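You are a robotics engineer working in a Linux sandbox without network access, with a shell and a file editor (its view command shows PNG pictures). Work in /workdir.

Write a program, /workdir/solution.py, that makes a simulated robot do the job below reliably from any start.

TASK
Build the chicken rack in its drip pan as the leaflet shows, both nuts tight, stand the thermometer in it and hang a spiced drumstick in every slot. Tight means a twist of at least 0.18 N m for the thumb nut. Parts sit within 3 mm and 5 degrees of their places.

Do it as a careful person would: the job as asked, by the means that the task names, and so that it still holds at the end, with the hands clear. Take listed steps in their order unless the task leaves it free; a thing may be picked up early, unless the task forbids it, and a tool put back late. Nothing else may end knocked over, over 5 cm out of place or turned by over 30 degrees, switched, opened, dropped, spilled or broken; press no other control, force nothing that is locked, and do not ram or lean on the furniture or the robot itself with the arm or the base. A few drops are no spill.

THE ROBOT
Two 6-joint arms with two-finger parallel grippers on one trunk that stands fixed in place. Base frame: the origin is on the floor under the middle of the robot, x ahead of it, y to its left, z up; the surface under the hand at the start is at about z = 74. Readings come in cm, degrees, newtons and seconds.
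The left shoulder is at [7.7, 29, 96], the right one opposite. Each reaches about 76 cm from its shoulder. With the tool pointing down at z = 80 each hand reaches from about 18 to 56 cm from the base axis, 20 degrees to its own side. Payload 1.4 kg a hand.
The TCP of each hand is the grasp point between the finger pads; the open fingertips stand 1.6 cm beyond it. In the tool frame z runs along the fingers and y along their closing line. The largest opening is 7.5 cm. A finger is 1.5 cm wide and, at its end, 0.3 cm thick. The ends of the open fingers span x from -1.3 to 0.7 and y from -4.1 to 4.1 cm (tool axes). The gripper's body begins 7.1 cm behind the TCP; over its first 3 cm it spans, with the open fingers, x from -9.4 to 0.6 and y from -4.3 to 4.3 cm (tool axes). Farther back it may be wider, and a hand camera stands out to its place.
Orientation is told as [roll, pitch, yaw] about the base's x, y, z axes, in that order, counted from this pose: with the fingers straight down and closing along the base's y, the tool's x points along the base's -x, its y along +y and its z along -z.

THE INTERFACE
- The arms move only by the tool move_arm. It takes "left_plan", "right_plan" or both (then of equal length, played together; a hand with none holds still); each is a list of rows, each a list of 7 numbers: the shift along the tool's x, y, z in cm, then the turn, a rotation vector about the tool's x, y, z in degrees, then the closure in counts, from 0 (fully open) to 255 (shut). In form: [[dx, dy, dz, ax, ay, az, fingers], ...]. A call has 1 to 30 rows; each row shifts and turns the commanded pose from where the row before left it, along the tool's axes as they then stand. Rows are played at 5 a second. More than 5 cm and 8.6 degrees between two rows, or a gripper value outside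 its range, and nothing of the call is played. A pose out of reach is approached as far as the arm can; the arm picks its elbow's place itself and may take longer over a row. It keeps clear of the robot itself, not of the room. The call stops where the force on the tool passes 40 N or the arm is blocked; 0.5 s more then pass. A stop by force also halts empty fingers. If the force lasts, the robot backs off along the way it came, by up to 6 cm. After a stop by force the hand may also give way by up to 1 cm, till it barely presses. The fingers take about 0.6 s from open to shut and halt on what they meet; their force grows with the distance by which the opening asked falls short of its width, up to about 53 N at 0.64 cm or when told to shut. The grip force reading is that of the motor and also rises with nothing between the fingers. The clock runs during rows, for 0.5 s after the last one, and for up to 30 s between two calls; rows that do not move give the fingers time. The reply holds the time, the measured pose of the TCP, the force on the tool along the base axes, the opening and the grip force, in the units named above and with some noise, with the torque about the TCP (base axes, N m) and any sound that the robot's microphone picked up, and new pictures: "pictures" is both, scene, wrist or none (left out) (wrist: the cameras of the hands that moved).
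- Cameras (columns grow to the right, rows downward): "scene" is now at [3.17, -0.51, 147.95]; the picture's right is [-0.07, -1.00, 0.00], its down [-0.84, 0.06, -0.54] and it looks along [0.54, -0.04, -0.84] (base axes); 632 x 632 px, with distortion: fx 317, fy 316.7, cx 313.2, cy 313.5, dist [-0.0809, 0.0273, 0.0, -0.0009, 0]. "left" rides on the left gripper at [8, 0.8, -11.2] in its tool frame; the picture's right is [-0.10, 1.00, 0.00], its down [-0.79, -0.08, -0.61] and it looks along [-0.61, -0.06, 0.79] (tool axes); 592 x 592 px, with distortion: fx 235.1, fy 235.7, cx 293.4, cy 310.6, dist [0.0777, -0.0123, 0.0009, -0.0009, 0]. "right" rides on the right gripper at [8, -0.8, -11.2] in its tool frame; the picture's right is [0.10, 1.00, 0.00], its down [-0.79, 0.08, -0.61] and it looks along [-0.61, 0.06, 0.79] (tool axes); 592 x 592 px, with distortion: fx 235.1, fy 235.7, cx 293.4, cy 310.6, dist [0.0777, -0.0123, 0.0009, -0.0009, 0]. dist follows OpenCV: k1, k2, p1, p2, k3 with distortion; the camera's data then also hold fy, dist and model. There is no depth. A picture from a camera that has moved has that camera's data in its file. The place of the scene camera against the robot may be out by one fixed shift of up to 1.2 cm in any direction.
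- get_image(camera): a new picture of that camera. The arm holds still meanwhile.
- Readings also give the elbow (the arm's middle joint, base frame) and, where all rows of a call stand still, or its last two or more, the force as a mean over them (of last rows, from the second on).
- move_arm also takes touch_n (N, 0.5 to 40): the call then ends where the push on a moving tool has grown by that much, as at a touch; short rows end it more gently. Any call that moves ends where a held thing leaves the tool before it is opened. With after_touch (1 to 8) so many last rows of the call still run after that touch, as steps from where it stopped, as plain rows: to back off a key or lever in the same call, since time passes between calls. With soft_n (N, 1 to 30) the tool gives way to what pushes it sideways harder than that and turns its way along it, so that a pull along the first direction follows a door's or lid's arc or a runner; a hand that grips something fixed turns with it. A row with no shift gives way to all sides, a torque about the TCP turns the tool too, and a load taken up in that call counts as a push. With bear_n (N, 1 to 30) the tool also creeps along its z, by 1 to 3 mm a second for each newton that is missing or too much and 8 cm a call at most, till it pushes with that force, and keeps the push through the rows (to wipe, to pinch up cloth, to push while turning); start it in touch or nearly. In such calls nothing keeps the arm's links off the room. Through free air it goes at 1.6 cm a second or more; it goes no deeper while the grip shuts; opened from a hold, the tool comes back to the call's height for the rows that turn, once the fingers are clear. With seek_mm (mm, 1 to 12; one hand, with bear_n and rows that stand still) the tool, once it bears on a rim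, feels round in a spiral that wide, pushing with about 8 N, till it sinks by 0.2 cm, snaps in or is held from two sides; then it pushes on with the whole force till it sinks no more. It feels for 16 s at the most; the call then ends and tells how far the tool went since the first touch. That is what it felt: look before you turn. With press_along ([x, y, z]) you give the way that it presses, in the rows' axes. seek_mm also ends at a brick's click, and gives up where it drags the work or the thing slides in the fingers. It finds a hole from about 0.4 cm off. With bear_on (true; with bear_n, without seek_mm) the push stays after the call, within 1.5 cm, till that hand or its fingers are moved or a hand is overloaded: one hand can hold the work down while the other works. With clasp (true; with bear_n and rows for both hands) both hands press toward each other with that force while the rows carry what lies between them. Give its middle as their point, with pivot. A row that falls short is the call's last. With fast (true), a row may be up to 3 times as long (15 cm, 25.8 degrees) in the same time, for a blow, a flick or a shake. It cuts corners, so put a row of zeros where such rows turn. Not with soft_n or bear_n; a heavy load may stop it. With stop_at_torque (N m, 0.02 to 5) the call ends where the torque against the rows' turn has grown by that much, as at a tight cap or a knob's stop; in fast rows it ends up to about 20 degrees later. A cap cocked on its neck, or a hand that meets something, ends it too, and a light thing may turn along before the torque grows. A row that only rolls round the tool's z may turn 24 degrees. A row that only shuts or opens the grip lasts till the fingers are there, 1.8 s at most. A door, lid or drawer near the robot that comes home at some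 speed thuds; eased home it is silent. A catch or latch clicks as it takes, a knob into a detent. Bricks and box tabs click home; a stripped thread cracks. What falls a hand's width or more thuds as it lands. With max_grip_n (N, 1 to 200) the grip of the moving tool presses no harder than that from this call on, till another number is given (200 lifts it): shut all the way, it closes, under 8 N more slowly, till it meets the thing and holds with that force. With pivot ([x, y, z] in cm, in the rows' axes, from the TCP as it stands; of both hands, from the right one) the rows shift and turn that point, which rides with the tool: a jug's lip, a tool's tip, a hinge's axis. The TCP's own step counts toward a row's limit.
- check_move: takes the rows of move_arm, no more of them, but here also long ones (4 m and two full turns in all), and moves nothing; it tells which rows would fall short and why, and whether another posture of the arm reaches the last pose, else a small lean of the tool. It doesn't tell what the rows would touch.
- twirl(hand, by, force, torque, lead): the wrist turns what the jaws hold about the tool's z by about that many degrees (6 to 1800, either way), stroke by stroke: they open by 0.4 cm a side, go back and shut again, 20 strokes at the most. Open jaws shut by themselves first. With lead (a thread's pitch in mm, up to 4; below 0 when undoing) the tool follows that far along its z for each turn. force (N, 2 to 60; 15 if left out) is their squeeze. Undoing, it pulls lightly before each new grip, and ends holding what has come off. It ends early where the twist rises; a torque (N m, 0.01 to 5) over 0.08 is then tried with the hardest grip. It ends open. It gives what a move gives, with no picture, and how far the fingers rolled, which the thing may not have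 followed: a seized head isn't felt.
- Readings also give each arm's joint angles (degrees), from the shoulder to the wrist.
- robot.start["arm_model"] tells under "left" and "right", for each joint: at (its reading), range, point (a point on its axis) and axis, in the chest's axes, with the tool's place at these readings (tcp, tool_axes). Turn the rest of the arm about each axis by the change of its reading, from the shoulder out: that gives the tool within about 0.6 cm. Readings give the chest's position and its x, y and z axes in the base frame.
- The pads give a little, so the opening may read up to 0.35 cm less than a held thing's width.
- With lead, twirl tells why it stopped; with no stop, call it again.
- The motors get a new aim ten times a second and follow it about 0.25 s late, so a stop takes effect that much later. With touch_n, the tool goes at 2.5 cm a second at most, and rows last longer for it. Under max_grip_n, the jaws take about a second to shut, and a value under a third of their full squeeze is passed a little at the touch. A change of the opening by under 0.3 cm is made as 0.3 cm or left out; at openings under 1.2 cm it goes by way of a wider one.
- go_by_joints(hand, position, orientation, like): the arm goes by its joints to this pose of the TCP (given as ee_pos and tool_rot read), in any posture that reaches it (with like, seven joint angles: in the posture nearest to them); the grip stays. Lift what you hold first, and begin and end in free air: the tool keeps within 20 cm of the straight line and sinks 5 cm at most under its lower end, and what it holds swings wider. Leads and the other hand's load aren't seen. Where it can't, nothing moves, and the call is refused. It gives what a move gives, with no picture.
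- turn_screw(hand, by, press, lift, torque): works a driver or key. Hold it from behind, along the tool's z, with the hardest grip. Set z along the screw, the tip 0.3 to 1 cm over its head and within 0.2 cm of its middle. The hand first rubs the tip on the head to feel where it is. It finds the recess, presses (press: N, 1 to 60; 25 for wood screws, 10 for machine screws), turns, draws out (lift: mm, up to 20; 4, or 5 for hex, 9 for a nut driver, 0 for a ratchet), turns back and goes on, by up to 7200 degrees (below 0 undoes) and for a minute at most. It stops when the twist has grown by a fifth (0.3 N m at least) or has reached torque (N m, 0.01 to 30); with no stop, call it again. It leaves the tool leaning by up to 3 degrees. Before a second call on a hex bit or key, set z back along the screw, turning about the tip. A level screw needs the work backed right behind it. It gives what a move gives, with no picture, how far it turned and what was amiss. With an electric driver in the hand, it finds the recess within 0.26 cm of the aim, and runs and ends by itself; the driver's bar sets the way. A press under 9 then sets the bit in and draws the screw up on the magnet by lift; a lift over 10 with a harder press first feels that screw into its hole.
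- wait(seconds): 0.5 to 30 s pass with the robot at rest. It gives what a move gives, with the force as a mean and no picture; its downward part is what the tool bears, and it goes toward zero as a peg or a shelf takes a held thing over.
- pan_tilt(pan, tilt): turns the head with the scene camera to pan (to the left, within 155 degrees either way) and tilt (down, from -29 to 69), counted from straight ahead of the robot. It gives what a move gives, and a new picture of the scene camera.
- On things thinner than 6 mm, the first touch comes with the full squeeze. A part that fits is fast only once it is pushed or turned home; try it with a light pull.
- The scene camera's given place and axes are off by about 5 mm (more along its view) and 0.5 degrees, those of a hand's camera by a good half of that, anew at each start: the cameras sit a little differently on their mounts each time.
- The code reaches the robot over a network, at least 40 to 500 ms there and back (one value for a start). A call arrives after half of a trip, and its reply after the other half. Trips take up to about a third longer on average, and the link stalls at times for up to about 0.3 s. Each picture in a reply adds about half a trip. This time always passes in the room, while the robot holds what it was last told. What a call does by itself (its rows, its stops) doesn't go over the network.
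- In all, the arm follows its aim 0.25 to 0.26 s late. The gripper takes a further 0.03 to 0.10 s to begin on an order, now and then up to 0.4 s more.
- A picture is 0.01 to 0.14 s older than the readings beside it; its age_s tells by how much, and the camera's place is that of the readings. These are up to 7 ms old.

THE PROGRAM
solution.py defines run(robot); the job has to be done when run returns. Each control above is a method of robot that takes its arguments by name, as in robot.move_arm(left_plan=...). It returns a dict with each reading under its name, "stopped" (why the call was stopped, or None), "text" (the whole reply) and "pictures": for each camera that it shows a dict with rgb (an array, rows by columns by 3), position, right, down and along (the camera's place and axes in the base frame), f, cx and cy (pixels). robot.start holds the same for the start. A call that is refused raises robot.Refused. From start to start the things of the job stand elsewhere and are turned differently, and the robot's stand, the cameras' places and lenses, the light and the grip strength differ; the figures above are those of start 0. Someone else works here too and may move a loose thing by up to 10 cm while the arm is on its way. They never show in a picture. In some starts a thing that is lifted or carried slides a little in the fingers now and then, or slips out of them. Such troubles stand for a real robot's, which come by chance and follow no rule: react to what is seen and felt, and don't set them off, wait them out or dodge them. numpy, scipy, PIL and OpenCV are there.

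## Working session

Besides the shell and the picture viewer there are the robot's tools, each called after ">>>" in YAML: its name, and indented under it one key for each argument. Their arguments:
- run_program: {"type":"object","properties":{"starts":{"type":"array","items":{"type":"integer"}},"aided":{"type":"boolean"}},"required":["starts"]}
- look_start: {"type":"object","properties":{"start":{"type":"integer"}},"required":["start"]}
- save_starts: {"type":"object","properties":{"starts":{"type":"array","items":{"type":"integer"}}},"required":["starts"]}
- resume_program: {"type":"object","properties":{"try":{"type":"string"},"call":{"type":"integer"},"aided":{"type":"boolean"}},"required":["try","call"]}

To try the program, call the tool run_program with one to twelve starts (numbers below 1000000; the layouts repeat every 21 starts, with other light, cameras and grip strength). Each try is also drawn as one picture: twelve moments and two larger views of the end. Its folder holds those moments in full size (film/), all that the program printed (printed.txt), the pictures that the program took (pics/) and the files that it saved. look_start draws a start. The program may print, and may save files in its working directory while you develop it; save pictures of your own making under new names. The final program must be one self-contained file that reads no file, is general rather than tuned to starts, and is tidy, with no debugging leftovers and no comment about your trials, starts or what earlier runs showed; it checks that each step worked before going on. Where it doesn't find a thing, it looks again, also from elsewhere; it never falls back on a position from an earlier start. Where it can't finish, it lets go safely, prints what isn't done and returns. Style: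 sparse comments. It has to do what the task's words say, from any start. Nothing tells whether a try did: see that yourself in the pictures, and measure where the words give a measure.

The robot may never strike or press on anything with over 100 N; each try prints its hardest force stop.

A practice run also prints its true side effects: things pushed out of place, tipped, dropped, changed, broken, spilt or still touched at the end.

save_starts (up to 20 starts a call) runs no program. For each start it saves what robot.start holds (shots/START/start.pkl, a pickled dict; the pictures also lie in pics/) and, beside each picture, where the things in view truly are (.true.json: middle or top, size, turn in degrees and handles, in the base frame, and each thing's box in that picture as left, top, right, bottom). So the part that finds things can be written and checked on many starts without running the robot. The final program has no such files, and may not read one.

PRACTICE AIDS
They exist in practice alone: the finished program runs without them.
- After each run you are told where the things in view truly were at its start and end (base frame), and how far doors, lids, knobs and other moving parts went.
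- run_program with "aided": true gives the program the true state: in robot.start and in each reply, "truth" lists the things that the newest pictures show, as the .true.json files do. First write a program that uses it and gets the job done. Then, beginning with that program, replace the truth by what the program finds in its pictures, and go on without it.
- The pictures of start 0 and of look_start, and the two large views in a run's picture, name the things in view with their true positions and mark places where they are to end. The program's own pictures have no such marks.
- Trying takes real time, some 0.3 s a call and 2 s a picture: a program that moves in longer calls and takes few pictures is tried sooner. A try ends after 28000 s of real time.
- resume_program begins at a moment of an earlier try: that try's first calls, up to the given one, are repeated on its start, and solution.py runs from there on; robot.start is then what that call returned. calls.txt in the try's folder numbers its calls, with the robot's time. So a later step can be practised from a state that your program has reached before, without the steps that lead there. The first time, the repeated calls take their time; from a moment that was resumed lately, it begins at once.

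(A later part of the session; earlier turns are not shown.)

```bash
cd /workdir && cat src/a_geom.py src/b_shape.py src/c_parts.py src/d_arm.py x/final.py
```

```text
import collections
import contextlib
import copy
import functools
import itertools
import math

import cv2
import numpy as np
from scipy.linalg import block_diag
from scipy.spatial import ConvexHull
from scipy.spatial.distance import cdist

TABLE = 74.0
HANDS = ('left', 'right')
SIDE = {'left': 1, 'right': -1}
X, Y, Z = np.eye(3)
DOWN = np.diag([-1.0, 1.0, -1.0])


# ---------------------------------------------------------------- geometry (cm, degrees)

def norm(v):
    return float(np.linalg.norm(v))


def unit(v):
    v = np.asarray(v, float)
    return v / (np.linalg.norm(v, axis=-1, keepdims=True) + 1e-12)


def rotation(k, a):
    i, j, a = (k + 1) % 3, (k + 2) % 3, np.radians(a)
    R = np.zeros(np.shape(a) + (3, 3))
    R[..., k, k] = 1
    R[..., i, i] = R[..., j, j] = np.cos(a)
    R[..., j, i] = np.sin(a)
    R[..., i, j] = -R[..., j, i]
    return R


Rx, Ry, Rz = (functools.partial(rotation, k) for k in range(3))


def rolled(roll, pitch, yaw):
    return Rz(yaw) @ Ry(pitch) @ Rx(roll)


def turn(v):
    return cv2.Rodrigues(np.radians(np.asarray(v, float)))[0]


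def turn_of(R):
    return np.degrees(cv2.Rodrigues(np.ascontiguousarray(R[:3, :3]))[0].ravel())


def pose(p=(0, 0, 0), R=None):
    T = np.eye(4)
    T[:3, 3] = p
    if R is not None:
        T[:3, :3] = R
    return T


def inv(T):
    return pose(-T[:3, :3].T @ T[:3, 3], T[:3, :3].T)


def apply(T, P):
    return np.asarray(P, float) @ T[:3, :3].T + T[:3, 3]


def shifted(T, v):
    return pose(T[:3, 3] + v, T[:3, :3])


def between(A, B, t):
    return pose(A[:3, 3] + t * (B[:3, 3] - A[:3, 3]), turn(t * turn_of(B[:3, :3] @ A[:3, :3].T)) @ A[:3, :3])


def gap(A, B, point=(0, 0, 0)):
    """The shift of a point and the turn, in base axes, that lead from one pose to another."""
    return np.r_[apply(B, point) - apply(A, point), turn_of(B[:3, :3] @ A[:3, :3].T)]


def heading(v):
    return math.degrees(math.atan2(v[1], v[0]))


def wrap(a, period=360.0):
    return (a + period / 2) % period - period / 2


def angle(u, v):
    return math.degrees(math.acos(np.clip(unit(u) @ unit(v), -1, 1)))


# ---------------------------------------------------------------- shapes

ANY, DARK, ORANGE, METAL, BRIGHT = range(5)
RIM, FACE = range(2)


class Shape:
    """Edges that show in a picture, convex solids that hide them or can be hit, and balls that can hit."""

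    def __init__(self, step=0.4, rough=0.015):
        self.step = step
        self.rough = rough
        self.edges = np.zeros((0, 14))
        self.smooth = np.zeros((0, 6))
        self.solids = []
        self.balls = np.zeros((0, 4))
        self.extent, self.low, self.high = 0.0, np.zeros(3), np.zeros(3)

    @property
    def middle(self):
        return (self.low + self.high) / 2

    def solid(self, points):
        points = np.asarray(points, float)
        planes = np.unique(ConvexHull(points).equations.round(5), axis=0)
        middle = (points.min(0) + points.max(0)) / 2
        self.solids.append((planes, middle, np.linalg.norm(points - middle, axis=1).max(), points))
        self.extent = max(self.extent, np.linalg.norm(points, axis=1).max())
        self.low, self.high = np.minimum(self.low, points.min(0)), np.maximum(self.high, points.max(0))

    def edge(self, a, b, n1, n2, look, shows):
        """An edge between two faces; it shows on the RIM of the body, or when the second FACE does."""
        a, b = np.asarray(a, float), np.asarray(b, float)
        n = max(1, round(norm(b - a) / self.step))
        t = (np.arange(n)[:, None] + 0.5) / n
        rest = np.r_[(b - a) / n, n1, n2, look, shows]
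        self.edges = np.vstack([self.edges, np.c_[a + t * (b - a), np.tile(rest, (n, 1))]])

    def face(self, outline, z, up, look, shows=FACE):
        """A level face whose outline runs anticlockwise."""
        P = np.c_[np.asarray(outline, float), np.full(len(outline), z)]
        for a, b in zip(P, np.roll(P, -1, 0)):
            self.edge(a, b, unit(np.cross(b - a, Z)), up * Z, look, shows)

    def corners(self, outline, z0, z1, look):
        P = np.c_[np.asarray(outline, float), np.zeros(len(outline))]
        N = unit(np.cross(np.roll(P, -1, 0) - P, Z))
        for i, p in enumerate(P):
            self.edge(p + z0 * Z, p + z1 * Z, N[i - 1], N[i], look, RIM)

    def block(self, x0, x1, y0, y1, z0, z1):
        self.solid([(x, y, z) for x in (x0, x1) for y in (y0, y1) for z in (z0, z1)])

    def plate(self, x0, x1, y0, y1, z0, z1, look=METAL):
        """A box whose sides mirror the ground, so that only its level faces show."""
        self.face(rectangle(x0, x1, y0, y1), z1, 1, look)
        self.face(rectangle(x0, x1, y0, y1), z0, -1, look)
        self.block(x0, x1, y0, y1, z0, z1)

    def box(self, x0, x1, y0, y1, z0, z1, look):
        self.face(rectangle(x0, x1, y0, y1), z1, 1, look, RIM)
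        self.face(rectangle(x0, x1, y0, y1), z0, -1, look, RIM)
        self.corners(rectangle(x0, x1, y0, y1), z0, z1, look)
        self.block(x0, x1, y0, y1, z0, z1)

    def ring(self, x, r, z, out, up, look, shows=FACE):
        n = max(14, round(6.3 * r / self.step))
        u = circle(n)
        rest = np.tile(np.r_[up * Z, look, shows], (n, 1))
        self.edges = np.vstack([self.edges, np.c_[x * X + r * u + z * Z, np.cross(Z, u) * 6.3 * r / n, out * u, rest]])

    def lathe(self, profile, look):
        """A smooth surface about the z axis, from (radius, z) pairs with z rising."""
        p = np.asarray(profile, float)
        d = np.diff(p, axis=0)
        rows = np.c_[(p[1:] + p[:-1]) / 2, unit(d)[:, ::-1] * [1, -1], np.hypot(*d.T), np.full(len(d), look)]
        self.smooth = np.vstack([self.smooth, rows])

    def round_solid(self, profile, sides=12):
        self.solid(np.vstack([r * circle(sides) + z * Z for r, z in profile]))

    def cylinder(self, r, z0, z1, look, shows=FACE):
        self.ring(0, r, z1, 1, 1, look, shows)
        self.ring(0, r, z0, 1, -1, look, shows)
        self.lathe([(r, z) for z in np.linspace(z0, z1, 2 + round((z1 - z0) / 0.3))], look)
        self.round_solid([(r, z0), (r, z1)])

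    def beads(self, a, b, count, r):
        self.balls = np.vstack([self.balls, np.c_[np.linspace(a, b, count), np.full(count, r)]])

    def outline(self, eye):
        """Edge points that face the eye: place, piece of edge, outward direction, look."""
        E = self.edges
        ray = unit(eye - E[:, :3])
        a, b = (ray * E[:, 6:9]).sum(1), (ray * E[:, 9:12]).sum(1)
        rim = a * b < 0
        keep = np.where(E[:, 13] == FACE, b > 0.04, rim)
        rows = [np.c_[E[:, :6], E[:, 6:9] + rim[:, None] * E[:, 9:12], E[:, 12]][keep]]
        r, z, nr, nz, length, look = self.smooth.T
        c = (nr * r + nz * (z - eye[2])) / (nr * math.hypot(eye[0], eye[1]) + 1e-9)
        for sign in (1, -1) if len(r) else ():
            t = math.atan2(eye[1], eye[0]) + sign * np.arccos(np.clip(c, -1, 1))
            u = np.c_[np.cos(t), np.sin(t), 0 * t]
            P = r[:, None] * u + np.outer(z, Z)
            N = nr[:, None] * u + np.outer(nz, Z)
            rows.append(np.c_[P, unit(np.cross(N, eye - P)) * length[:, None], N, look][abs(c) < 1])
        return np.vstack(rows)

    def hides(self, eye, P, grow=-0.015):
        D = P - eye
        length = np.linalg.norm(D, axis=1)
        hidden = np.zeros(len(P), bool)
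        for planes, middle, radius, _ in self.solids:
            t = np.clip(D @ (middle - eye) / length ** 2, 0, 1)
            near = np.flatnonzero(~hidden & (np.linalg.norm(eye + t[:, None] * D - middle, axis=1) < radius + grow))
            if len(near):
                gap = planes[:, :3] @ eye + planes[:, 3] - grow
                rate = D[near] @ planes[:, :3].T + 1e-12
                t = -gap / rate
                enter = np.where(rate < 0, t, 0).max(1)
                leave = np.where(rate > 0, t, 1).min(1)
                hidden[near] = np.minimum(leave, 1) > np.maximum(enter, 0)
        return hidden

    def distance(self, P, within=5.0):
        best = np.zeros(len(P)) + within
        close = np.flatnonzero(np.maximum(self.low - P, P - self.high).max(1) < best)
        for planes, middle, radius, _ in self.solids if len(close) else ():
            near = close[np.linalg.norm(P[close] - middle, axis=1) < radius + best[close]]
            if len(near):
                best[near] = np.minimum(best[near], (P[near] @ planes[:, :3].T + planes[:, 3]).max(1))
        return best


def circle(n):
    t = (np.arange(n) + 0.5) * 2 * math.pi / n
    return np.c_[np.cos(t), np.sin(t), np.zeros(n)]


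def rectangle(x0, x1, y0, y1):
    x0, x1, y0, y1 = *sorted((x0, x1)), *sorted((y0, y1))
    return [(x0, y0), (x1, y0), (x1, y1), (x0, y1)]


def arc(x, y, r, a0, a1, n=3):
    return [(x + r * math.cos(a), y + r * math.sin(a)) for a in np.radians(np.linspace(a0, a1, n + 1))]


# ---------------------------------------------------------------- the parts

SPAN = 13.4
FLOOR = 0.4
SEAT = 1.1
FOOT = 1.2
CHEEK = 2.2
SHOULDER = 14.8
STUD_TOP = 16.4
PLATE = 0.3
SLOTS = [4.6 * k for k in range(-2, 3)]
SLOT_END = 2.5
BOARD = 0.8
TABLE_HALF = (35, 52)
KNOB = 4.95
SHANK = 2.9
DRUM_PROFILE = np.array([
    (0, 0), (.73, .12), (1.2, .45), (1.63, 1), (1.87, 1.8), (1.92, 2.8), (1.88, 4), (1.67, 5), (1.32, 6), (.99, 7),
    (.69, 8), (.62, 8.8), (.62, 9.6), (.68, 10.15), (1.02, 10.3), (1.13, 10.6), (1.05, 11), (.7, 11.35), (0, 11.5),
]) - [0, 5.75]


def mirrored(half):
    return half + [(-x, -y) for x, y in half]


def pan_shape():
    s = Shape()
    s.face(mirrored(arc(14.85, 6.85, 1.15, 0, 90) + arc(-14.85, 6.85, 1.15, 90, 180)), 2.0, 1, METAL)
    s.block(-15.8, 15.8, -7.8, 7.8, 0, FLOOR - 0.05)
    for a in (1, -1):
        s.block(a * 15.6, a * 15.9, -7.3, 7.3, 0, 2.03)
        s.block(-15.3, 15.3, a * 7.6, a * 7.9, 0, 2.03)
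        for b in (1, -1):
            s.box(a * SPAN - 1.8, a * SPAN + 1.8, b * 5.08, b * 5.44, FLOOR, SEAT, DARK)
            for c in (1, -1):
                s.box(a * SPAN + c * 1.48, a * SPAN + c * 1.82, b * 1.48, b * 5.42, FLOOR, SEAT, DARK)
        s.beads((-14.9, a * 6.9, 1), (14.9, a * 6.9, 1), 16, 1)
        s.beads((a * 14.9, -5, 1), (a * 14.9, 5, 1), 6, 1)
    inside = s.distance(s.edges[:, :3] + 0.1 * s.edges[:, 6:9] - 0.1 * s.edges[:, 11:12] * Z) < 0
    by_wall = (s.edges[:, 12] == DARK) & (abs(s.edges[:, 0]) > SPAN + 1.75)
    s.edges = s.edges[~inside & ~by_wall]
    return s


def upright_shape():
    s = Shape(0.3)
    s.plate(-1.4, 1.4, -5, 5, 0, FOOT)
    s.plate(-1.1, 1.1, -2, 2, SHOULDER - 0.4, SHOULDER)
    s.corners(rectangle(-0.5, 0.5, -1.1, 1.1), CHEEK, SHOULDER - 0.4, METAL)
    s.block(-0.5, 0.5, -1.1, 1.1, FOOT, SHOULDER - 0.4)
    s.cylinder(0.25, SHOULDER, STUD_TOP, ANY)
    s.beads((0, 0, 15.2), (0, 0, 16.1), 2, 0.3)
    for a in (1, -1):
        for b in (1, -1):
            s.plate(a * 0.5, a * 1.4, b * 0.7, b * 1.1, FOOT, CHEEK, ANY)
        s.beads((a * 0.85, -4.5, 0.6), (a * 0.85, 4.5, 0.6), 9, 0.6)
        s.beads((0, a * 0.6, 2), (0, a * 0.6, 14), 10, 0.6)
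        s.beads((a * 0.8, -1.7, 14.6), (a * 0.8, 1.7, 14.6), 3, 0.3)
    return s


def brace_shape():
    s = Shape(0.3, 0.03)
    s.plate(-12.85, 12.85, -0.6, 0.6, -0.6, 0.6)
    s.beads((-12.25, 0, 0), (12.25, 0, 0), 25, 0.6)
    return s


def rail_shape():
    s = Shape(0.3)
    half = arc(14.2, 4.2, 0.8, 0, 90)
    for x in SLOTS[::-1]:
        half += [(x + 1.2, 5), (x + 0.79, 4.3)] + arc(x + 0.3, SLOT_END + 0.5, 0.49, 0, -90)
        half += arc(x - 0.3, SLOT_END + 0.5, 0.49, -90, -180) + [(x - 0.79, 4.3), (x - 1.2, 5)]
    half += arc(-14.2, 4.2, 0.8, 90, 180)
    ends = [-15] + [x + d for x in SLOTS for d in (-0.85, 0.85)] + [15]
    for x0, x1 in zip(ends[::2], ends[1::2]):
        tooth = rectangle(x0, x1, -4.2, 4.2) + rectangle(x0 + 0.7, x1 - 0.7, -5, 5)
        s.solid([(x, y, z) for x, y in tooth for z in (0, PLATE)])
    s.block(-11, 11, -SLOT_END, SLOT_END, 0, PLATE)
    s.cylinder(1.0, PLATE, 2.0, ANY)
    for z, up in ((PLATE, 1), (0, -1)):
        s.face(mirrored(half), z, up, METAL)
        for a in (1, -1):
            s.ring(a * SPAN, 0.35, z, -1, up, METAL)
    for a in (1, -1):
        s.plate(a * 2, a * 10, -0.4, 0.4, PLATE, 1.7, ANY)
    for y in (-4.8, -2.4, 0, 2.4, 4.8):
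        s.beads((-14.8, y, 0.2), (14.8, y, 0.2), 16, 0.2)
    return s


def nut_shape():
    s = Shape(0.25)
    s.cylinder(1.46, 0.72, 1.8, DARK, RIM)
    s.cylinder(0.85, 0, 0.72, ANY)
    s.ring(0, 0.32, 1.8, 1, 1, DARK)
    s.beads((0, 0, 0.6), (0, 0, 0.6), 1, 0.6)
    s.balls = np.vstack([s.balls, np.c_[0.9 * circle(8) + 1.2 * Z, np.full(8, 0.55)]])
    return s


def thermometer_shape():
    s = Shape(0.3)
    s.cylinder(1.8, 2.95, 4.15, METAL, RIM)
    s.lathe([(0.17, z) for z in np.linspace(-3.7, 2.9, 18)], METAL)
    s.round_solid([(0.15, -4.15), (0.15, 2.95)], 6)
    s.beads((0, 0, -4), (0, 0, 2), 8, 0.17)
    s.balls = np.vstack([s.balls, np.c_[1.2 * circle(8) + 3.55 * Z, np.full(8, 0.6)]])
    return s


def drumstick_shape():
    s = Shape(rough=0.1)
    n = len(DRUM_PROFILE)
    s.lathe(np.c_[tuple(np.interp(np.arange(0, n - 0.9, 0.5), range(n), v) for v in DRUM_PROFILE.T)], ORANGE)
    for part in ([1, 3, 4, 6, 7, 10], [10, 13], [14, 15, 16, 17]):
        s.round_solid(DRUM_PROFILE[part] * [0.9 if len(part) == 2 else 0.97, 1], 8)
    for z, r in ((-3.9, 1.9), (-1.9, 1.9), (0, 1.4), (1.4, 1.0), (2.6, 0.65), (3.7, 0.62)):
        s.beads((0, 0, z), (0, 0, z), 1, r)
    s.balls = np.vstack([s.balls, np.c_[0.65 * circle(6) + 5.0 * Z, np.full(6, 0.5)]])
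    return s


def board_shape():
    s = Shape(0.7, 0.04)
    s.plate(-16.75, 16.75, -7, 7, 0, BOARD, BRIGHT)
    return s


def block_shape():
    s = Shape(0.5, 0.03)
    s.face(rectangle(-2.5, 2.5, -2.5, 2.5), 0, -1, ANY, RIM)
    s.corners(rectangle(-2.5, 2.5, -2.5, 2.5), 0, 5.5, ANY)
    s.plate(-2.5, 2.5, -2.5, 2.5, 0, 5.5, BRIGHT)
    for x, y in rectangle(-1.7, 1.7, -1.7, 1.7):
        s.beads((x, y, 1), (x, y, 4.5), 2, 1)
    return s


def leaflet_shape():
    s = Shape(1.0, 0.06)
    up, front = Ry(-60) @ X, Ry(-60) @ Z
    a, b = np.array([0, 21, 0.45]), np.array([0, -21, 0.45])
    s.edge(a, b, -up, front, BRIGHT, FACE)
    s.edge(a, a + 30 * up, Y, front, BRIGHT, FACE)
    s.edge(b, b + 30 * up, -Y, front, BRIGHT, FACE)
    s.solid([p + d for p in (a, b) for d in (0 * X, 30 * up, 16 * X)])
    return s


def table_shape():
    """The table top, with the counter that overhangs its far side."""
    s = Shape(1.5, 0.3)
    for a in (1, -1):
        s.edge((35 * a, -49, 0), (35 * a, 49, 0), a * X, Z, ANY, FACE)
        s.edge((-32, 52 * a, 0), (32, 52 * a, 0), a * Y, Z, DARK, FACE)
    s.block(-35, 35, -52, 52, -3, 0)
    s.block(9, 60, -80, 80, 38, 45)
    return s


def stand_shape():
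    s = Shape()
    s.block(-15, 15.3, -40.3, 40.3, 70, 91)
    s.block(-4, 3, -4, 4, 90, 135)
    return s


SHAPES = {'pan': pan_shape(), 'upright': upright_shape(), 'brace': brace_shape(), 'rail': rail_shape(),
          'nut': nut_shape(), 'thermometer': thermometer_shape(), 'drumstick': drumstick_shape(),
          'board': board_shape(), 'block': block_shape(), 'leaflet': leaflet_shape(), 'table': table_shape()}
STAND = stand_shape()


# ---------------------------------------------------------------- the arms

UPPER, FORE, WRIST, BEND = 26.4, 25.22, 7.4, 13.77
TCP = np.array([4.4, 0, 16.65])
LIMITS = np.array([(-110, 110), (-45, 110), (24, 149), (-85, 85), (10, 170), (-115, 115)], float)
OPEN = 7.5
TIP = 1.6


def shoulder(hand):
    return np.array([6, 30 * SIDE[hand], 96.0])


def chain(hand, q):
    """The tool's pose, and a point on each joint's axis with its direction, for one posture or many."""
    s, (q1, q2, q3, q4, q5, q6) = SIDE[hand], np.moveaxis(q, -1, 0)
    A = Rz(-s * q1)
    B = A @ Ry(q2 + q3 + q4 - 180)
    R = B @ Rx(s * (q5 - 90)) @ Rz(s * q6) @ DOWN
    p1 = shoulder(hand) + 0 * A[..., 0]
    p2 = p1 + 2 * A[..., 0]
    p3 = p2 + UPPER * (A @ Ry(q2))[..., 2]
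    p4 = p3 + FORE * (A @ Ry(q2 + q3 - BEND))[..., 2]
    p5 = p4 - WRIST * B[..., 2]
    T = np.zeros(R.shape[:-2] + (4, 4))
    T[..., :3, :3], T[..., :3, 3], T[..., 3, 3] = R, p5 + R @ TCP, 1
    axes = [-s * A[..., 2], A[..., 1], A[..., 1], A[..., 1], s * B[..., 0], -s * R[..., 2]]
    return T, np.stack([p1, p2, p3, p4, p5, p5], -2), np.stack(axes, -2)


def forward(hand, q):
    return chain(hand, q)[0]


def inverse(hand, T):
    """The joint angles for one pose or many; beyond reach the elbow comes out straight."""
    s = SIDE[hand]
    x, y, z = np.moveaxis(T[..., :3, 3] - T[..., :3, :3] @ TCP - shoulder(hand), -1, 0)
    swing = np.arctan2(y, x)
    M = Rz(-np.degrees(swing)) @ T[..., :3, :3] @ DOWN
    a = np.arctan2(M[..., 0, 2], M[..., 2, 2])
    r, z = np.hypot(x, y) - 2 + WRIST * np.sin(a), z + WRIST * np.cos(a)
    elbow = np.arccos(np.clip((r * r + z * z - UPPER ** 2 - FORE ** 2) / (2 * UPPER * FORE), -1, 1))
    lean = np.arctan2(r, z) - np.arctan2(FORE * np.sin(elbow), UPPER + FORE * np.cos(elbow))
    q = [-s * swing, lean, elbow, a - lean - elbow, -s * np.arcsin(np.clip(M[..., 1, 2], -1, 1)),
         s * np.arctan2(M[..., 1, 0], M[..., 1, 1])]
    return np.degrees(np.stack(q, -1)) + [0, 0, BEND, 180 - BEND, 90, 0]


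def spare(q):
    return np.minimum(q - LIMITS[:, 0], LIMITS[:, 1] - q)


def jacobian(hand, q, point):
    """Shift of a point on the tool and turn of the tool, in base axes, for a degree of each joint."""
    _, points, axes = chain(hand, q)
    return np.r_[np.radians(np.cross(axes, point - points)).T, axes.T]


def weight_torque(hand, q):
    """What the arm's own weight does to each joint, in N m."""
    T, points, axes = chain(hand, q)
    masses = [(1, 1.4, (points[1] + points[2]) / 2), (2, 0.9, (points[2] + points[3]) / 2), (3, 0.45, points[4]),
              (4, 0.4, points[4]), (5, 0.6, apply(T, [-4.3, 0, -9]))]
    torque = np.zeros(6)
    for last, mass, at in masses:
        arm = at - points[:last + 1]
        torque[:last + 1] += 0.0981 * mass * (arm[:, 0] * axes[:last + 1, 1] - arm[:, 1] * axes[:last + 1, 0])
    return torque


def force_torque(hand, q, force, point):
    """What a force on a point of the tool does to each joint."""
    return 0.573 * force @ jacobian(hand, q, apply(forward(hand, q), point))[:3]


@functools.lru_cache(maxsize=None)
def gripper_shape(width):
    s = Shape(0.25)
    for a in (1, -1):
        def at(x, y, z):
            return np.array([x, a * (y + width / 2), z])
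        s.edge(at(0.567, 0.277, TIP), at(0.615, 0.736, -1.12), a * Y, X, DARK, FACE)
        s.edge(at(0.615, 0.736, -1.12), at(0.648, 2.32, -5), a * Y, X, DARK, FACE)
        s.edge(at(-0.6, -0.03, TIP), at(-5.23, 0.22, -3.72), -a * Y, X, DARK, FACE)
        s.edge(at(0.567, -0.03, TIP), at(0.567, 0.277, TIP), Z, X, DARK, FACE)
        s.solid([at(x, y, TIP) for x in (-0.6, 0.57) for y in (0, 0.28)]
                + [at(x, y, -6) for x in (-7.4, 0.65) for y in (0.3, 2.8)])
        for x, y, z, r in [(0.35, 0.15, 1.35, 0.25), (-0.45, 0.15, 1.35, 0.25), (0.3, 0.25, 0.5, 0.3),
                           (-1.2, 0.25, 0.5, 0.3), (0.25, 0.35, -0.5, 0.35), (-2, 0.35, -0.5, 0.4),
                           (0.1, 0.6, -1.7, 0.5), (-3, 0.6, -1.8, 0.55), (-1.4, 0.6, -1.8, 0.55),
                           (-0.2, 1, -3.2, 0.8), (-4, 1, -3.3, 0.9), (-0.6, 1.5, -5.2, 1.3), (-3, 1.5, -5.2, 1.3),
                           (-5.6, 1.5, -5.2, 1.3), (-8, 1.4, -6.8, 1.4)]:
            s.beads(at(x, y, z), at(x, y, z), 1, r - 0.35 * (z > -2))
    half = max(4.3, width / 2 + 2.8)
    s.block(-9.4, 0.65, -half, half, -7.2, -5.4)
    s.block(-9.4, 0.4, -4.5, 4.5, -8.7, -7.1)
    s.solid([p + [-4.4, 0, z] for p in 3.1 * circle(10) for z in (-8.5, -20)])
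    for x in (-1, -4.4, -7.8):
        s.beads((x, -3, -7.3), (x, 3, -7.3), 3, 1.7)
    s.beads((-4.4, 0, -11), (-4.4, 0, -17), 3, 3.3)
    s.beads((0, 0, -12.1), (6, 0, -12.1), 4, 1.1)
    s.beads((8.7, 0, -12.1), (8.7, 0, -12.1), 1, 2.2)
    return s


ARM_RADII = np.array([4, 4, 4, 4.5, 6.5, 7.5, 6.5, 5.5, 4.5, 4.3, 4, 3.5])


def arm_balls(hand, points, axes):
    t = np.array([[0.2], [0.4], [0.6], [0.8], [1.0]])
    _, top, elbow, wrist, fork, _ = np.split(points, 6, -2)
    out = SIDE[hand] * axes[..., 4:5, :]
    return np.concatenate([top + t * (elbow - top), elbow + t * (wrist - elbow), fork + 5.5 * out,
                           (wrist + fork) / 2 + 3 * out], -2)



def run(robot):
    job = Job(robot)
    job.work()
    left = job.open_steps()
    print('Not done: %s (%s).' % (', '.join(left), job.trouble) if left else 'The rack is built and loaded.')
```

```bash
cd /workdir && cat src/l_job.py
```

```text
# ---------------------------------------------------------------- the job

RAIL = FLOOR + SHOULDER
BOSS = 2.0
HANG = PLATE - 4.48
KNOB_OUT = 3.35
ENTRY = (7.5, 5, KNOB_OUT)
FORCE_OUT = [0.0]  # DEV
NUT_TRAVEL = 0.6
PITCH = 0.1
FREE_TURN = 0.88 * 360 * NUT_TRAVEL / PITCH
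SNUG, ENOUGH, TIGHT = 0.1, 0.23, 0.33
PAN_RANGE = (35.0, 47.0)
FRAME = ('upright', 'brace', 'rail', 'nut')
TRIES = 7


def bridging(T, half, near, far):
    """The pose T with its near and far ends raised."""
    return T @ pose((near + far) / 2 * Z, Ry(math.degrees((near - far) / (2 * half))))


class Job(Carrier):
    turned = FREE_TURN
    retrying = 0
    trouble = None
    looked_over = False

    def in_pan(self, *point):
        return self.world.pose(self.pan) @ pose(point)

    def post(self, end):
        return max(self.world.all('upright'), key=lambda t: end * t.local[0, 3])

    def across(self, height, level):
        """The pose midway between the uprights, as they stand at that height."""
        near, far = (apply(self.world.pose(self.post(end)), height * Z) for end in (-1, 1))
        T = self.in_pan(0, 0, level)
        return pose(np.r_[(near + far)[:2] / 2, T[2, 3]], Rz(heading(far - near) - heading(T[:, 0])) @ T[:3, :3])

    def watch(self, arm, points, *unlike):
        """Brings up the other hand for a second view; gives both cameras."""
        other = self.arms[arm.other]
        self.face(other, points, 16, 35, 15, [np.mean(points, 0) - self.world.camera(arm.hand)[0][:3, 3], *unlike])
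        return [arm.hand, other.hand]

    def descent(self, tip):
        """The line along which a tip of the held thing goes down: that of the shoulder alone, if it is steep enough."""
        rates = self.hop.arm.rates(apply(self.hop.thing.local, tip))[:3, 1]
        return rates / rates[2] if angle(rates / rates[2], Z) < 17 else Z

    def level(self, T, tip):
        """Takes a tip of the held thing up or down to its height in that pose; it may touch."""
        arm, point = self.hop.arm, apply(self.hop.thing.local, tip)
        if self.descent(tip) is Z:
            arm.glide(self.aim(T), 0.25, 0 * Z, point)
        else:
            arm.dip(self.miss(T, tip)[2], point)

    def hover(self, entry, aside, cameras, within, tip):
        """Sets a tip of the held thing just over its place in the entry pose, or a little aside."""
        arm, thing, line = self.hop.arm, self.hop.thing, self.descent(tip)

        def place():
            return shifted(entry(), aside + 0.45 * line)

        if self.miss(place(), tip)[2] > 0:
            arm.glide(self.aim(place()), point=apply(thing.local, tip))
        else:
            self.level(place(), tip)
        for k in range(3):
            before = self.pan.local
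            self.confirm(cameras, self.pan, thing)
            say('  over', self.miss(place(), tip))  # DEV
            if k and norm(gap(before, self.pan.local)) > 0.5 and norm(self.miss(place(), tip)[:2]) > 0.6:
                self.world.unsettle(thing, 0.3)
                raise Trouble('the %s drags the pan along' % thing.kind)
            if arm.settle(self.aim(place()), apply(thing.local, tip), within, line) < 2.5:
                break

    def seat(self, entry, cameras, within, tip=(0, 0, 0), size=(0.25, 0.25, 0), swing=0):
        """Lowers a tip of the held thing into the opening that it meets at the entry pose, feeling about if need be."""
        arm, thing = self.hop.arm, self.hop.thing

        def height():
            return self.miss(entry(), tip)[2]

        for attempt in range(7):
            self.hover(entry, 0.06 * math.sqrt(attempt) * (Rz(137 * attempt) @ X) * np.sign(size), cameras, within, tip)
            for k in range(2):
                if height() > -0.35:
                    self.level(shifted(entry(), -0.55 * Z), tip)
                    say('  down', self.miss(entry(), tip), arm.force, self.descent(tip))  # DEV
                if height() > -0.2 and not k and (swing or attempt % 2 or self.descent(tip) is Z or not size[0]):
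                    here = self.aim(shifted(entry(), (height() - 0.05) * Z))
                    arm.stir(here, apply(thing.local, tip), size, 0.6 + 0.1 * attempt, swing)
                    say('  stir', self.miss(entry(), tip), arm.force)  # DEV
            if height() < -0.3:
                self.confirm(cameras, self.pan, thing)
                say('  seen', self.miss(entry(), tip))  # DEV
                if height() < -0.25 and norm(self.miss(entry(), tip)[:2]) < 0.45:
                    return
        raise Trouble('the %s did not go in' % thing.kind)

    def check(self, thing, goal, cameras, tips, within):
        """Makes sure that a thing sits in its place."""
        world = self.world
        self.jostle()
        world.loosen(thing, (0.08, 0.08, 0.15, 1, 0.7, 0.5))
        for _ in range(2):
            self.confirm(cameras, self.pan, thing)
            say('  left', *[gap(goal(), world.pose(thing), tip)[:3] for tip in tips])  # DEV
            if all((abs(gap(goal(), world.pose(thing), tip)[:3]) < within).all() for tip in tips):
                thing.done = True
                return thing
            world.unsettle(thing, 0.15)
        raise Trouble('the %s does not sit right' % thing.kind)

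    def leave(self, goal, cameras, tips):
        return self.check(self.let_go(self.pan), goal, cameras, tips, 0.3)

    def review(self, thing):
        """Opens the step of a part again if it has been pushed out of its place."""
        before = thing.local
        self.seek(thing)
        thing.done &= bool(norm(gap(before, thing.local) / np.repeat([0.7, 5 + 15 * (thing.kind in ROUND)], 3)) < 1)
        if not thing.done:
            raise Trouble('the %s has left its place' % thing.kind)

    def jostle(self):
        """Allows for the play of the uprights in their seats."""
        for t in self.world.all('upright'):
            if t.done:
                self.world.loosen(t, (0.04, 0.04, 0, 0.03, 0.03, 0.3))

    def shift_pan(self, goal):
        world, T = self.world, self.world.pose(self.pan)
        way = [between(T, goal, 0.5), goal]
        hop = cheapest(self.hops(self.pan, self.options(self.pan, [T, T], 1.6), self.options(self.pan, way, 1.0), way))
        if not hop:
            return
        self.take(hop)
        hop.arm.glide(self.aim(goal), 0.4, 2 * unit(gap(T, goal)[:3]))
        self.let_go()
        T = world.pose(self.pan)
        world.put(self.pan, pose((*T[:2, 3], TABLE), Rz(heading(T[:, 0]))), lying(0.4, 1.5))
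        self.confirm([hop.arm.hand], self.pan)

    def place_pan(self):
        """Slides the pan along the table, if that is needed to reach all of the rack."""
        T = self.world.pose(self.pan)
        if self.pan.done or PAN_RANGE[0] < T[0, 3] < PAN_RANGE[1]:
            return
        if self.hop:
            self.discard()
        way = max(np.clip(T[0, 3], PAN_RANGE[0] + 3, PAN_RANGE[1] - 3), self.on_top(12.5, 0)[0]) - T[0, 3]
        goals = [shifted(T, way * Rz(a) @ X) for a in range(-20, 21, 5)]
        self.shift_pan(max(goals, key=lambda goal: room_for(self.world, self.pan, goal)))
        self.pan.done = True

    def fit_upright(self, end):
        def goal():
            return self.in_pan(end * SPAN, 0, FLOOR)

        arm = self.bring('upright', lambda: from_above(goal()))
        cameras = self.watch(arm, apply(goal(), [(0, -4, 1), (0, 4, 1)]))
        self.confirm(cameras, self.pan, arm.load)
        self.seat(lambda: shifted(goal(), (SEAT - FLOOR) * Z), cameras, (0.07, 0.07, 0.25, 1, 1.5, 0.5))
        arm.glide(self.aim(goal()), 0.25, -Z)
        thing = self.leave(goal, cameras, [(0, -5, 0), (0, 5, 0), (0, 0, 8)])
        self.world.assume(thing, lambda T: [*T[:2, 2], T[2, 3] - FLOOR], [0.001, 0.001, 0.03])

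    def fit_brace(self):
        def goal(near=0.0, far=0.0):
            return bridging(self.across(CHEEK, FLOOR + FOOT + 0.6), 12.5, near, far)

        def way():
            """Its near end goes up to the near upright first; the raised far end then swings in."""
            slanted = [pose((x - 12.85, 0, 2), Rz(a) @ Ry(-13)) @ pose(12.85 * X) for x, a in ((1.8, 10), (0.13, 8), (0.13, 0))]
            return [goal() @ T for T in slanted + [pose(1.8 * Z), pose()]]

        for post in self.world.all('upright') * bool(self.retrying):
            self.review(post)
        arm = self.bring('brace', way)
        brace, outside = arm.load, self.miss(goal())[2] > 4
        # Between the uprights it cannot slide lengthwise, whatever the pictures suggest.
        brace.free[0] = outside
        cameras = self.watch(arm, apply(goal(), [(-12, 0, 1), (-10, 0, 3)]), Z)
        for k in (1, 2) if outside else ():
            self.confirm(cameras, self.pan, brace)
            arm.glide(self.aim(way()[k]))
            if k == 1:
                arm.settle(self.aim(way()[k]), brace.local[:3, 3], (0.1, 0.3, 0.25, 2, 1, 1))
                brace.free[0] = 0
            say('  in', self.miss(way()[k]), arm.force)  # DEV
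        self.confirm(cameras, self.pan, brace)
        self.seat(lambda: goal(1.1, 2.2), cameras, (0.12, 0.07, 0.25, 2, 0.8, 0.7), -12.5 * X, (0, 0.3, 0))
        arm.glide(shifted(arm.tool, -0.7 * Z), 0.25, 0 * Z)

        # Loose between the fingers and led from side to side, it drops into its far cradle too.
        low = shifted(arm.tool, goal()[:3, 1:3] @ (0.3 * Z - apply(inv(goal()) @ arm.tool, 1.2 * Z))[1:])
        with contextlib.suppress(Dropped):
            arm.jaws(arm.width + 0.37)
        for y in (0.6, -0.6, 0.9, -0.9, 0):
            for _ in range(2):
                with contextlib.suppress(Dropped):
                    arm.glide(shifted(low, y * goal()[:3, 1]), 0.15, 0 * Z)
                    break
        self.let_go(self.pan)
        self.check_brace(brace, goal)

    def check_brace(self, brace, goal):
        """Tells from both sides whether each end lies in its cradle, on top of it or beside it."""
        self.world.put(brace, goal(), lying(0.1, 0.3), self.pan)
        for arm in sorted(self.arms.values(), key=lambda arm: -norm(gap(arm.tool, goal())[:3])):
            self.face(arm, apply(goal(), np.outer([-11, -6, 0, 6, 11], X)), 20, 35, 25, [X, Z])
        views = [self.picture(hand) for hand in HANDS]
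        self.world.match(views, [], [brace])
        poses = [goal(near, far) @ pose((a + b) / 2 * Y, Rz(math.degrees((b - a) / 25)))
                 for (near, a), (far, b) in itertools.product([(0, 0), (1.1, 0), (0, 1.8), (0, -1.8)], repeat=2)]
        score, wrong = self.world.choose(views, brace, poses, 0.1 + 0.03 * self.retrying)
        say('  left', *[gap(goal(), self.world.pose(brace), tip)[:3] for tip in (-12 * X, 12 * X)])  # DEV
        brace.free[0], brace.lost = 0, score < SEEN + 0.2
        if wrong or brace.lost:
            raise Trouble('the brace does not sit right')
        brace.done = True

    def fit_rail(self):
        def goal():
            return self.across(STUD_TOP, RAIL)

        def onto(end, near, far):
            T = bridging(goal(), SPAN, near, far)
            return shifted(T, (apply(self.world.pose(self.post(end)), STUD_TOP * Z) - apply(T, end * SPAN * X)) * [1, 1, 0])

        arm, stud = self.bring('rail', lambda: from_above(goal())), STUD_TOP - SHOULDER
        cameras = self.watch(arm, apply(goal(), [(-SPAN, 0, 1), (-SPAN, 0, -2), (-12, 0, 4)]))
        self.confirm(cameras, self.pan, arm.load)
        self.seat(lambda: onto(-1, stud, stud + 1.3), cameras, (0.04, 0.04, 0.25, 2, 0.8, 0.4), -SPAN * X)
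        cameras = self.watch(arm, apply(goal(), [(SPAN, 0, 1), (SPAN, 0, -2), (12, 0, 2.5)]))
        self.seat(lambda: onto(1, 0.3, stud), cameras, (0.04, 0.04, 0.25, 2, 0.6, 0.7), SPAN * X)
        arm.glide(self.aim(goal()), 0.25, -Z)
        self.leave(goal, cameras, [(x, y, 0) for x in (-SPAN, SPAN) for y in (-2, 2)])

    def rack_part(self, kind, point):
        return next((t for t in self.world.all(kind) if t.known and t.parent is self.pan and norm(t.local[:3, 3] - point) < 2), None)

    def feel_stud(self, entry, cameras):
        """Rests the held nut on the stud, beside its hole; gives its height there."""
        arm, nut = self.hop.arm, self.hop.thing
        self.hover(entry, 0.4 * Y, cameras, (0.15, 0.1, 0.3, 2, 2, 30), 0 * Z)
        for _ in range(2):
            self.level(shifted(entry(), 0.4 * Y - 0.55 * Z), 0 * Z)
        say('  felt', self.miss(entry()), arm.force)  # DEV
        if self.miss(entry())[2] < -0.42:
            self.world.unsettle(nut, 0.3)
            raise Trouble('the nut does not meet its stud')
        self.world.unsettle(nut, 0.08)
        self.world.assume(nut, lambda T: gap(entry(), arm.tool @ T)[2:3], [0.05])
        self.confirm(cameras, self.pan, nut)
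        say('  felt', self.miss(entry()), arm.force)  # DEV
        return self.miss(entry())[2]

    def fit_nut(self, end):
        def goal(height=0.0):
            return pose(apply(self.world.pose(self.post(end)), (SHOULDER + PLATE + height) * Z))

        nut = self.rack_part('nut', (end * SPAN, 0, RAIL + PLATE))
        if not nut or gap(goal(), self.world.pose(nut))[2] > NUT_TRAVEL + 0.3:
            arm = self.bring('nut', lambda: from_above(goal()))
            nut = arm.load
            cameras = self.watch(arm, apply(self.world.pose(nut), np.r_[1.5 * circle(6) + 0.7 * Z, [-0.5 * Z, -2.5 * Z]]))
            self.confirm(cameras, self.pan, nut)
            top = 1.08 + self.feel_stud(lambda: goal(1.15), cameras)
            first, last = sweep(arm, nut, goal()[:3, 3], inv(nut.local))
            swing = np.clip((first - last) / 2 - abs(wrap((first + last) / 2)), 5, 35)
            self.seat(lambda: goal(top), cameras, (0.04, 0.04, 0.25, 2, 2, 30), size=(0.17, 0.17, 0), swing=swing)
            self.level(goal(top - 0.7), 0 * Z)
            say('  home', self.miss(goal(top)), arm.force)  # DEV
            self.turned = 0
            self.leave(lambda: goal(NUT_TRAVEL), cameras, [0 * Z, 2 * Z]).done = False
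        self.tighten(nut, goal)

    def tighten(self, nut, goal):
        """Screws the nut down stroke by stroke, until the torque is well above what it was while it ran free."""
        world = self.world
        for elbow in (STRETCHED, STRETCHED - 4, 0):
            options = [(arm, grip.pose, *sweep(arm, nut, goal()[:3, 3], grip.pose, elbow))
                       for arm in self.arms.values() for grip in GRIPS['nut'] if grip.pose[2, 2] < -0.25]
            arm, grip, first, last = max(options, key=lambda o: min(o[2] - o[3], 200) * (150 - angle(o[1][:3, 2], -Z))
                                         - norm(o[0].tool[:3, 3] - goal()[:3, 3]))
            if first - last >= 24:
                break
        if first - last < 10:
            raise Trouble('the nut is out of reach')
        point, opening, lag = inv(grip)[:3, 3], 4.2, np.zeros(3)
        say('TURN', arm.hand, first, last, angle(grip[:3, 2], -Z))  # DEV

        def tool(a):
            return pose(world.pose(nut)[:3, 3], Rz(a)) @ grip

        def now():
            return (first + last) / 2 + wrap(heading((arm.tool @ inv(grip))[:, 0]) - (first + last) / 2)

        def swing(to, rest=0, push=None, aside=0 * Z):
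            a = now()
            rows = 3 + int(max(abs(to - a) / 14, abs(arm.solve(tool(to)) - arm.q)[:5].max() / 5))
            path = [shifted(tool(a + t * (to - a)), t * aside) for t in eased(rows)]
            arm.follow(arm.solve(np.array(path)), rest, push, point, fast=bool(abs(to - a) > 5 * rows))
            return a - now()

        def locate():
            world.loosen(nut, (0.02, 0.02, 0.05, 0, 0, 0))
            self.confirm([arm.hand, 'scene'], self.pan)
            stud = apply(inv(world.pose(self.pan)), goal()[:3, 3])
            world.assume(nut, lambda T: [*T[:2, 2], *(T[:2, 3] - stud[:2])], [0.005, 0.005, 0.03, 0.03])

        def take_hold(look):
            """Swings the open fingers back, allowing for how they fell short of the nut before, and shuts them."""
            for k in range(5):
                if k:
                    swing(first - 14)
                swing(first, aside=lag)
                miss = gap(arm.tool, tool(first), point)[:3]
                lag[:] = np.clip(lag + 0.6 * miss, -0.4, 0.4)
                if look or k == 3:
                    locate()
                    look, miss = False, gap(arm.tool, tool(first), point)[:3]
                say('  back', miss, lag)  # DEV
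                if norm(miss) < 0.25 + 0.05 * k:
                    arm.jaws(0, 200 if self.turned + first - last > FREE_TURN else 30)
                    if 2.4 < arm.width < 3.2:
                        return
                    arm.jaws(opening)
                    look = True
            nut.lost = True
            raise Trouble('the fingers missed the nut')

        def tight():
            return torques[-1] > TIGHT or sum(torque > ENOUGH for torque in torques[-9:]) > 4

        def screw():
            step = 8 if torques[-1] > SNUG else max(22, FREE_TURN - 1.5 * (first - last) - 100 - self.turned)
            step = max(swing(max(last, now() - step), 2, -Z), 4)
            self.turned += step
            nut.local = shifted(nut.local, -np.clip(gap(goal(), world.pose(nut))[2], 0, PITCH * step / 360) * Z)
            reading = arm.reply[arm.hand + '_ft_torque'][2]
            if self.turned < FREE_TURN and reading < 2 * TIGHT:
                idle.append((now(), reading))
            else:
                torques.append(reading - np.median([r for _, r in sorted(idle, key=lambda i: abs(i[0] - now()))[:3]] or 0.05))
            say('  stroke %.0f at %.0f sum %.0f' % (step, now(), self.turned), 'h %.2f' % gap(goal(), world.pose(nut))[2], gap(tool(now()), arm.tool, point)[:5], arm.force, arm.reply[arm.hand + '_ft_torque'], arm.width, '%.2f' % torques[-1])  # DEV

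        middle = (first + last) / 2
        away = unit(Z - tool(middle)[:3, 2])
        if arm.clearance(arm.solve(np.array([shifted(tool(a), BACK * away) for a in (first, middle, last)]))).min() < 2:
            self.park(self.arms[arm.other])
        arm.jaws(opening)
        arm.travel(arm.solve(shifted(tool(middle), BACK * away)))
        self.confirm([arm.hand], self.pan, nut)
        arm.glide(tool(middle))
        idle, torques, most = [], [0], max(self.turned, FREE_TURN) + 1200
        for stroke in itertools.count():
            take_hold(stroke % 4 == 0)
            while now() > last + 5 and not tight() and self.turned < most:
                screw()
            arm.closure = round(255 * (1 - opening / OPEN))
            arm.follow([arm.q], 1, 0 * Z)
            if tight() or self.turned >= most:
                break
        say('TIGHT', '%.0f' % self.turned, '%.2f' % torques[-1], stroke)  # DEV
        arm.shift(BACK * unit(Z - arm.tool[:3, 2]))
        self.jostle()
        self.confirm([arm.hand], self.pan, nut)
        if not tight() or gap(goal(), world.pose(nut))[2] > 0.25:
            raise Trouble('the nut is not tight')
        nut.done = True

    def fit_thermometer(self):
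        def goal(height=0.0):
            return pose(apply(self.world.pose(self.world.one('rail')), BOSS * Z) + (height - 2.95) * Z)

        arm = self.bring('thermometer', lambda: [goal(9.5), goal(4.5), goal()])
        cameras = self.watch(arm, apply(goal(), [3 * Z, 7 * Z]))
        self.confirm(cameras, self.pan, arm.load)
        if self.miss(goal())[2] > 6:
            self.seat(lambda: goal(7.1), cameras, (0.06, 0.06, 0.25, 2, 2, 30), -4.15 * Z)
        for height in (5, 3, 1.5, 0):
            arm.glide(self.aim(goal(height)), 0.4, 0 * Z)
            say('  down', self.miss(goal()), arm.force)  # DEV
        self.leave(goal, cameras, [3.5 * Z])

    def slide_in(self, goal):
        """Leads a drumstick into a slot with its knob raised, and lets go."""
        neck, unsure = 3.6 * Z, self.retrying
        for _ in range(3):
            arm = self.bring('drumstick', lambda: [goal(out, 0.9) for out in ENTRY])
            world, thing, cameras, taken = self.world, arm.load, [arm.hand], arm.load.local
            unsure += not self.confirm(cameras, self.pan, thing) or norm(gap(taken, thing.local, neck)[:3]) > 0.3
            if not self.slid(taken):
                break
        if unsure:
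            cameras = self.watch(arm, apply(world.pose(thing), [KNOB * Z, 0 * Z, -4 * Z]))
            world.unsettle(thing, 0.3)
            self.confirm(cameras[::-1], self.pan, thing)
        for _ in range(2):
            if norm(self.miss(goal(5.8, 0.9), neck) / np.repeat([1, 12], 3)) > 0.8:
                arm.glide(self.aim(goal(5.8, 0.9)))
                self.confirm(cameras, self.pan, thing)
        arm.settle(self.aim(goal(5.8, 0.9)), apply(thing.local, neck), (0.1, 0.3, 0.15, 4, 4, 5))
        arm.glide(self.aim(goal(height=0.9)), 0.5, 0 * Z)
        self.confirm(cameras, self.pan, thing)
        say('  in', self.miss(goal(), neck), arm.force)  # DEV
        if (abs(self.miss(goal(), KNOB * Z)[:2]) > (0.6, 0.7)).any():
            raise Trouble('the drumstick did not go into its slot')
        self.level(goal(height=0.2), neck)
        off = self.miss(goal(), KNOB * Z)[:3] * [0, 1, 0]
        if world.rng.random() < FORCE_OUT[0]: arm.glide(self.aim(goal(KNOB_OUT + 0.7, 0.2))); off = self.miss(goal(), KNOB * Z)[:3] * [0, 0.5, 0]; say('  forced')  # DEV
        world.put(self.let_go(self.pan), shifted(goal(), off), np.zeros(6), self.pan)
        return thing, cameras

    def push_home(self, thing, goal):
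        """Pushes a knob along its slot with the shut fingertips, which stop where it is home."""
        outward, grips = unit(gap(goal(), goal(9))[:3]), GRIPS['drumstick']
        turns = [(arm, reach.cost + grips[i].cost, (goal() @ reach.spin @ grips[i].pose)[:3, :3])
                 for (arm, i), reach in self.options(thing, [goal(out, 0.9) for out in ENTRY], 1.0).items()]
        arm, _, R = min(turns, key=lambda option: option[1] + 3 * outward @ option[2][:, 2])

        def tool(out, height=0.3):
            return pose(apply(goal(out + 1.5, height), KNOB * Z), R) @ pose(-1.2 * Z)

        self.park(self.arms[arm.other])
        arm.jaws(0.2)
        arm.travel(arm.solve(tool(6, 1)))
        arm.glide(tool(5.2))
        self.confirm([arm.hand], self.pan)
        arm.settle(tool(5.2), TIP * Z, (0.2, 0.4, 0.15, 6, 6, 6))
        arm.glide(tool(KNOB_OUT - 0.1), 0.3, 0 * Z)
        say('  pushed', arm.hand, R[:, 2], gap(tool(KNOB_OUT - 0.1), arm.tool, TIP * Z)[:3], arm.force)  # DEV
        arm.shift(2.5 * (outward + Z))
        arm.jaws(3.5)
        self.world.put(thing, goal(), np.zeros(6), self.pan)
        return [arm.hand]

    def hang_drumstick(self, side, x):
        world = self.world

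        def goal(out=KNOB_OUT, height=0.0):
            T = world.pose(world.one('rail'))
            return pose(apply(T, (x, side * out, 0)) + (HANG + height) * Z, Rz(heading(T[:, 0]) + 90))

        def off():
            return apply(inv(goal()), world.pose(thing)[:3, 3]) * [side, 1, 1]

        def hanging():
            return (abs(off()) < (1.3, 0.5, 0.5)).all()

        def check(cameras):
            world.loosen(thing, (0.1, 0.25, 0.1, 0.5, 0.5, 0))
            seen = self.confirm(cameras, self.pan, thing)
            say('  hung', off(), seen)  # DEV
            if not (seen and hanging()):
                cameras = self.watch(self.arms[cameras[0]], apply(goal(), [KNOB * Z, 0 * Z, -4 * Z]))
                world.unsettle(thing, 0.2)
                if not (self.confirm(cameras, self.pan, thing) and hanging()):
                    raise Trouble('the drumstick does not hang right')

        thing = self.rack_part('drumstick', (x, side * KNOB_OUT, RAIL + HANG))
        if not (thing and hanging()):
            thing, cameras = self.slide_in(goal)
            check(cameras)
        for _ in range(2):
            if off()[0] > 0.24:
                check(self.push_home(thing, goal))
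        thing.done = True

    def look_over(self):
        """Looks at the finished rack from both sides, and more closely at what does not show in its place."""
        world = self.world
        for hand, arm in self.arms.items():
            row = [t for t in world.things if t.kind in STALK and t.done and SIDE[hand] * t.local[1, 3] > -1]
            self.park(self.arms[arm.other])
            self.face(arm, [self.in_pan(x, SIDE[hand] * 5, RAIL - 4)[:3, 3] for x in SLOTS], 22, 35, 15, [X, Z])
            self.confirm([hand], self.pan)
            edges = world.match([self.views[-1]], row, search=False)
            say('  over', np.array([edges[t][0] / max(edges[t][1], 1e-3) for t in row]))  # DEV
            for thing in row:
                if edges[thing][0] < SEEN * edges[thing][1] - 0.3:
                    self.review(thing)
        self.looked_over = True

    def steps(self):
        """The leaflet's steps: their names, the part and where it ends in the pan, and what does it."""
        ends = {1: 'far', -1: 'near'}
        for end in (1, -1):
            yield 'the %s upright' % ends[end], 'upright', (end * SPAN, 0, FLOOR), functools.partial(self.fit_upright, end)
        yield 'the brace', 'brace', (0, 0, FLOOR + FOOT + 0.6), self.fit_brace
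        yield 'the rail', 'rail', (0, 0, RAIL), self.fit_rail
        for end in (-1, 1):
            yield 'the %s nut' % ends[end], 'nut', (end * SPAN, 0, RAIL + PLATE), functools.partial(self.fit_nut, end)
        yield 'the thermometer', 'thermometer', (0, 0, RAIL + BOSS - 2.95), self.fit_thermometer
        for n, (side, x) in enumerate(itertools.product((-1, 1), SLOTS[::-1]), 1):
            yield 'drumstick %d' % n, 'drumstick', (x, side * KNOB_OUT, RAIL + HANG), functools.partial(self.hang_drumstick, side, x)

    def open_steps(self):
        parts = [(name, self.rack_part(kind, point), action) for name, kind, point, action in self.steps()]
        steps = {name: action for name, part, action in parts if not (part and part.done)}
        if not self.looked_over:
            steps['the last check'] = self.look_over
        if self.home is not None and 'the thermometer' not in steps:
            return {'putting back the block': self.put_back, **steps}
        return steps

    def attempt(self, action):
        try:
            action()
            return True
        except (Trouble, self.robot.Refused, ValueError, IndexError) as trouble:
            self.trouble = trouble
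            say('TROUBLE', trouble, [f.name + str(f.lineno) for f in traceback.extract_tb(trouble.__traceback__)[1:] if f.name[-1] != '2'])  # DEV
            return False

    def work(self):
        for hand in HANDS:
            self.world.see_fingers(self.world.view(hand, self.robot.start['pictures'][hand]))
        if any(self.attempt(self.survey) for _ in range(3)):
            for thing in self.world.things:
                if thing.kind in GRIPS and not thing.known:
                    self.attempt(functools.partial(self.seek, thing))
            self.build()

    def build(self):
        """Works through the steps; one that keeps failing is left out, unless the rack does not stand without it."""
        tries = collections.Counter()
        while True:
            steps = [step for step in self.open_steps().items() if tries[step[0]] < TRIES or step[0].endswith(FRAME)]
            if not steps or tries[steps[0][0]] == TRIES:
                break
            name, action = steps[0]
            self.retrying, tries[name] = tries[name], tries[name] + 1
            say('STEP', name, self.arms['right'].reply['time'], self.arms['left'].reply['time']); checkpoint(self, name)  # DEV
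            if self.attempt(self.place_pan) and self.attempt(action):
                for arm in self.arms.values():
                    arm.mishaps.clear()
            else:
                any(self.attempt(lambda: self.recover(isinstance(self.trouble, Dropped), self.retrying % 2)) for _ in range(2))
        if self.hop:
            self.attempt(self.discard)
        for arm in self.arms.values():
            self.attempt(functools.partial(self.park, arm))
```

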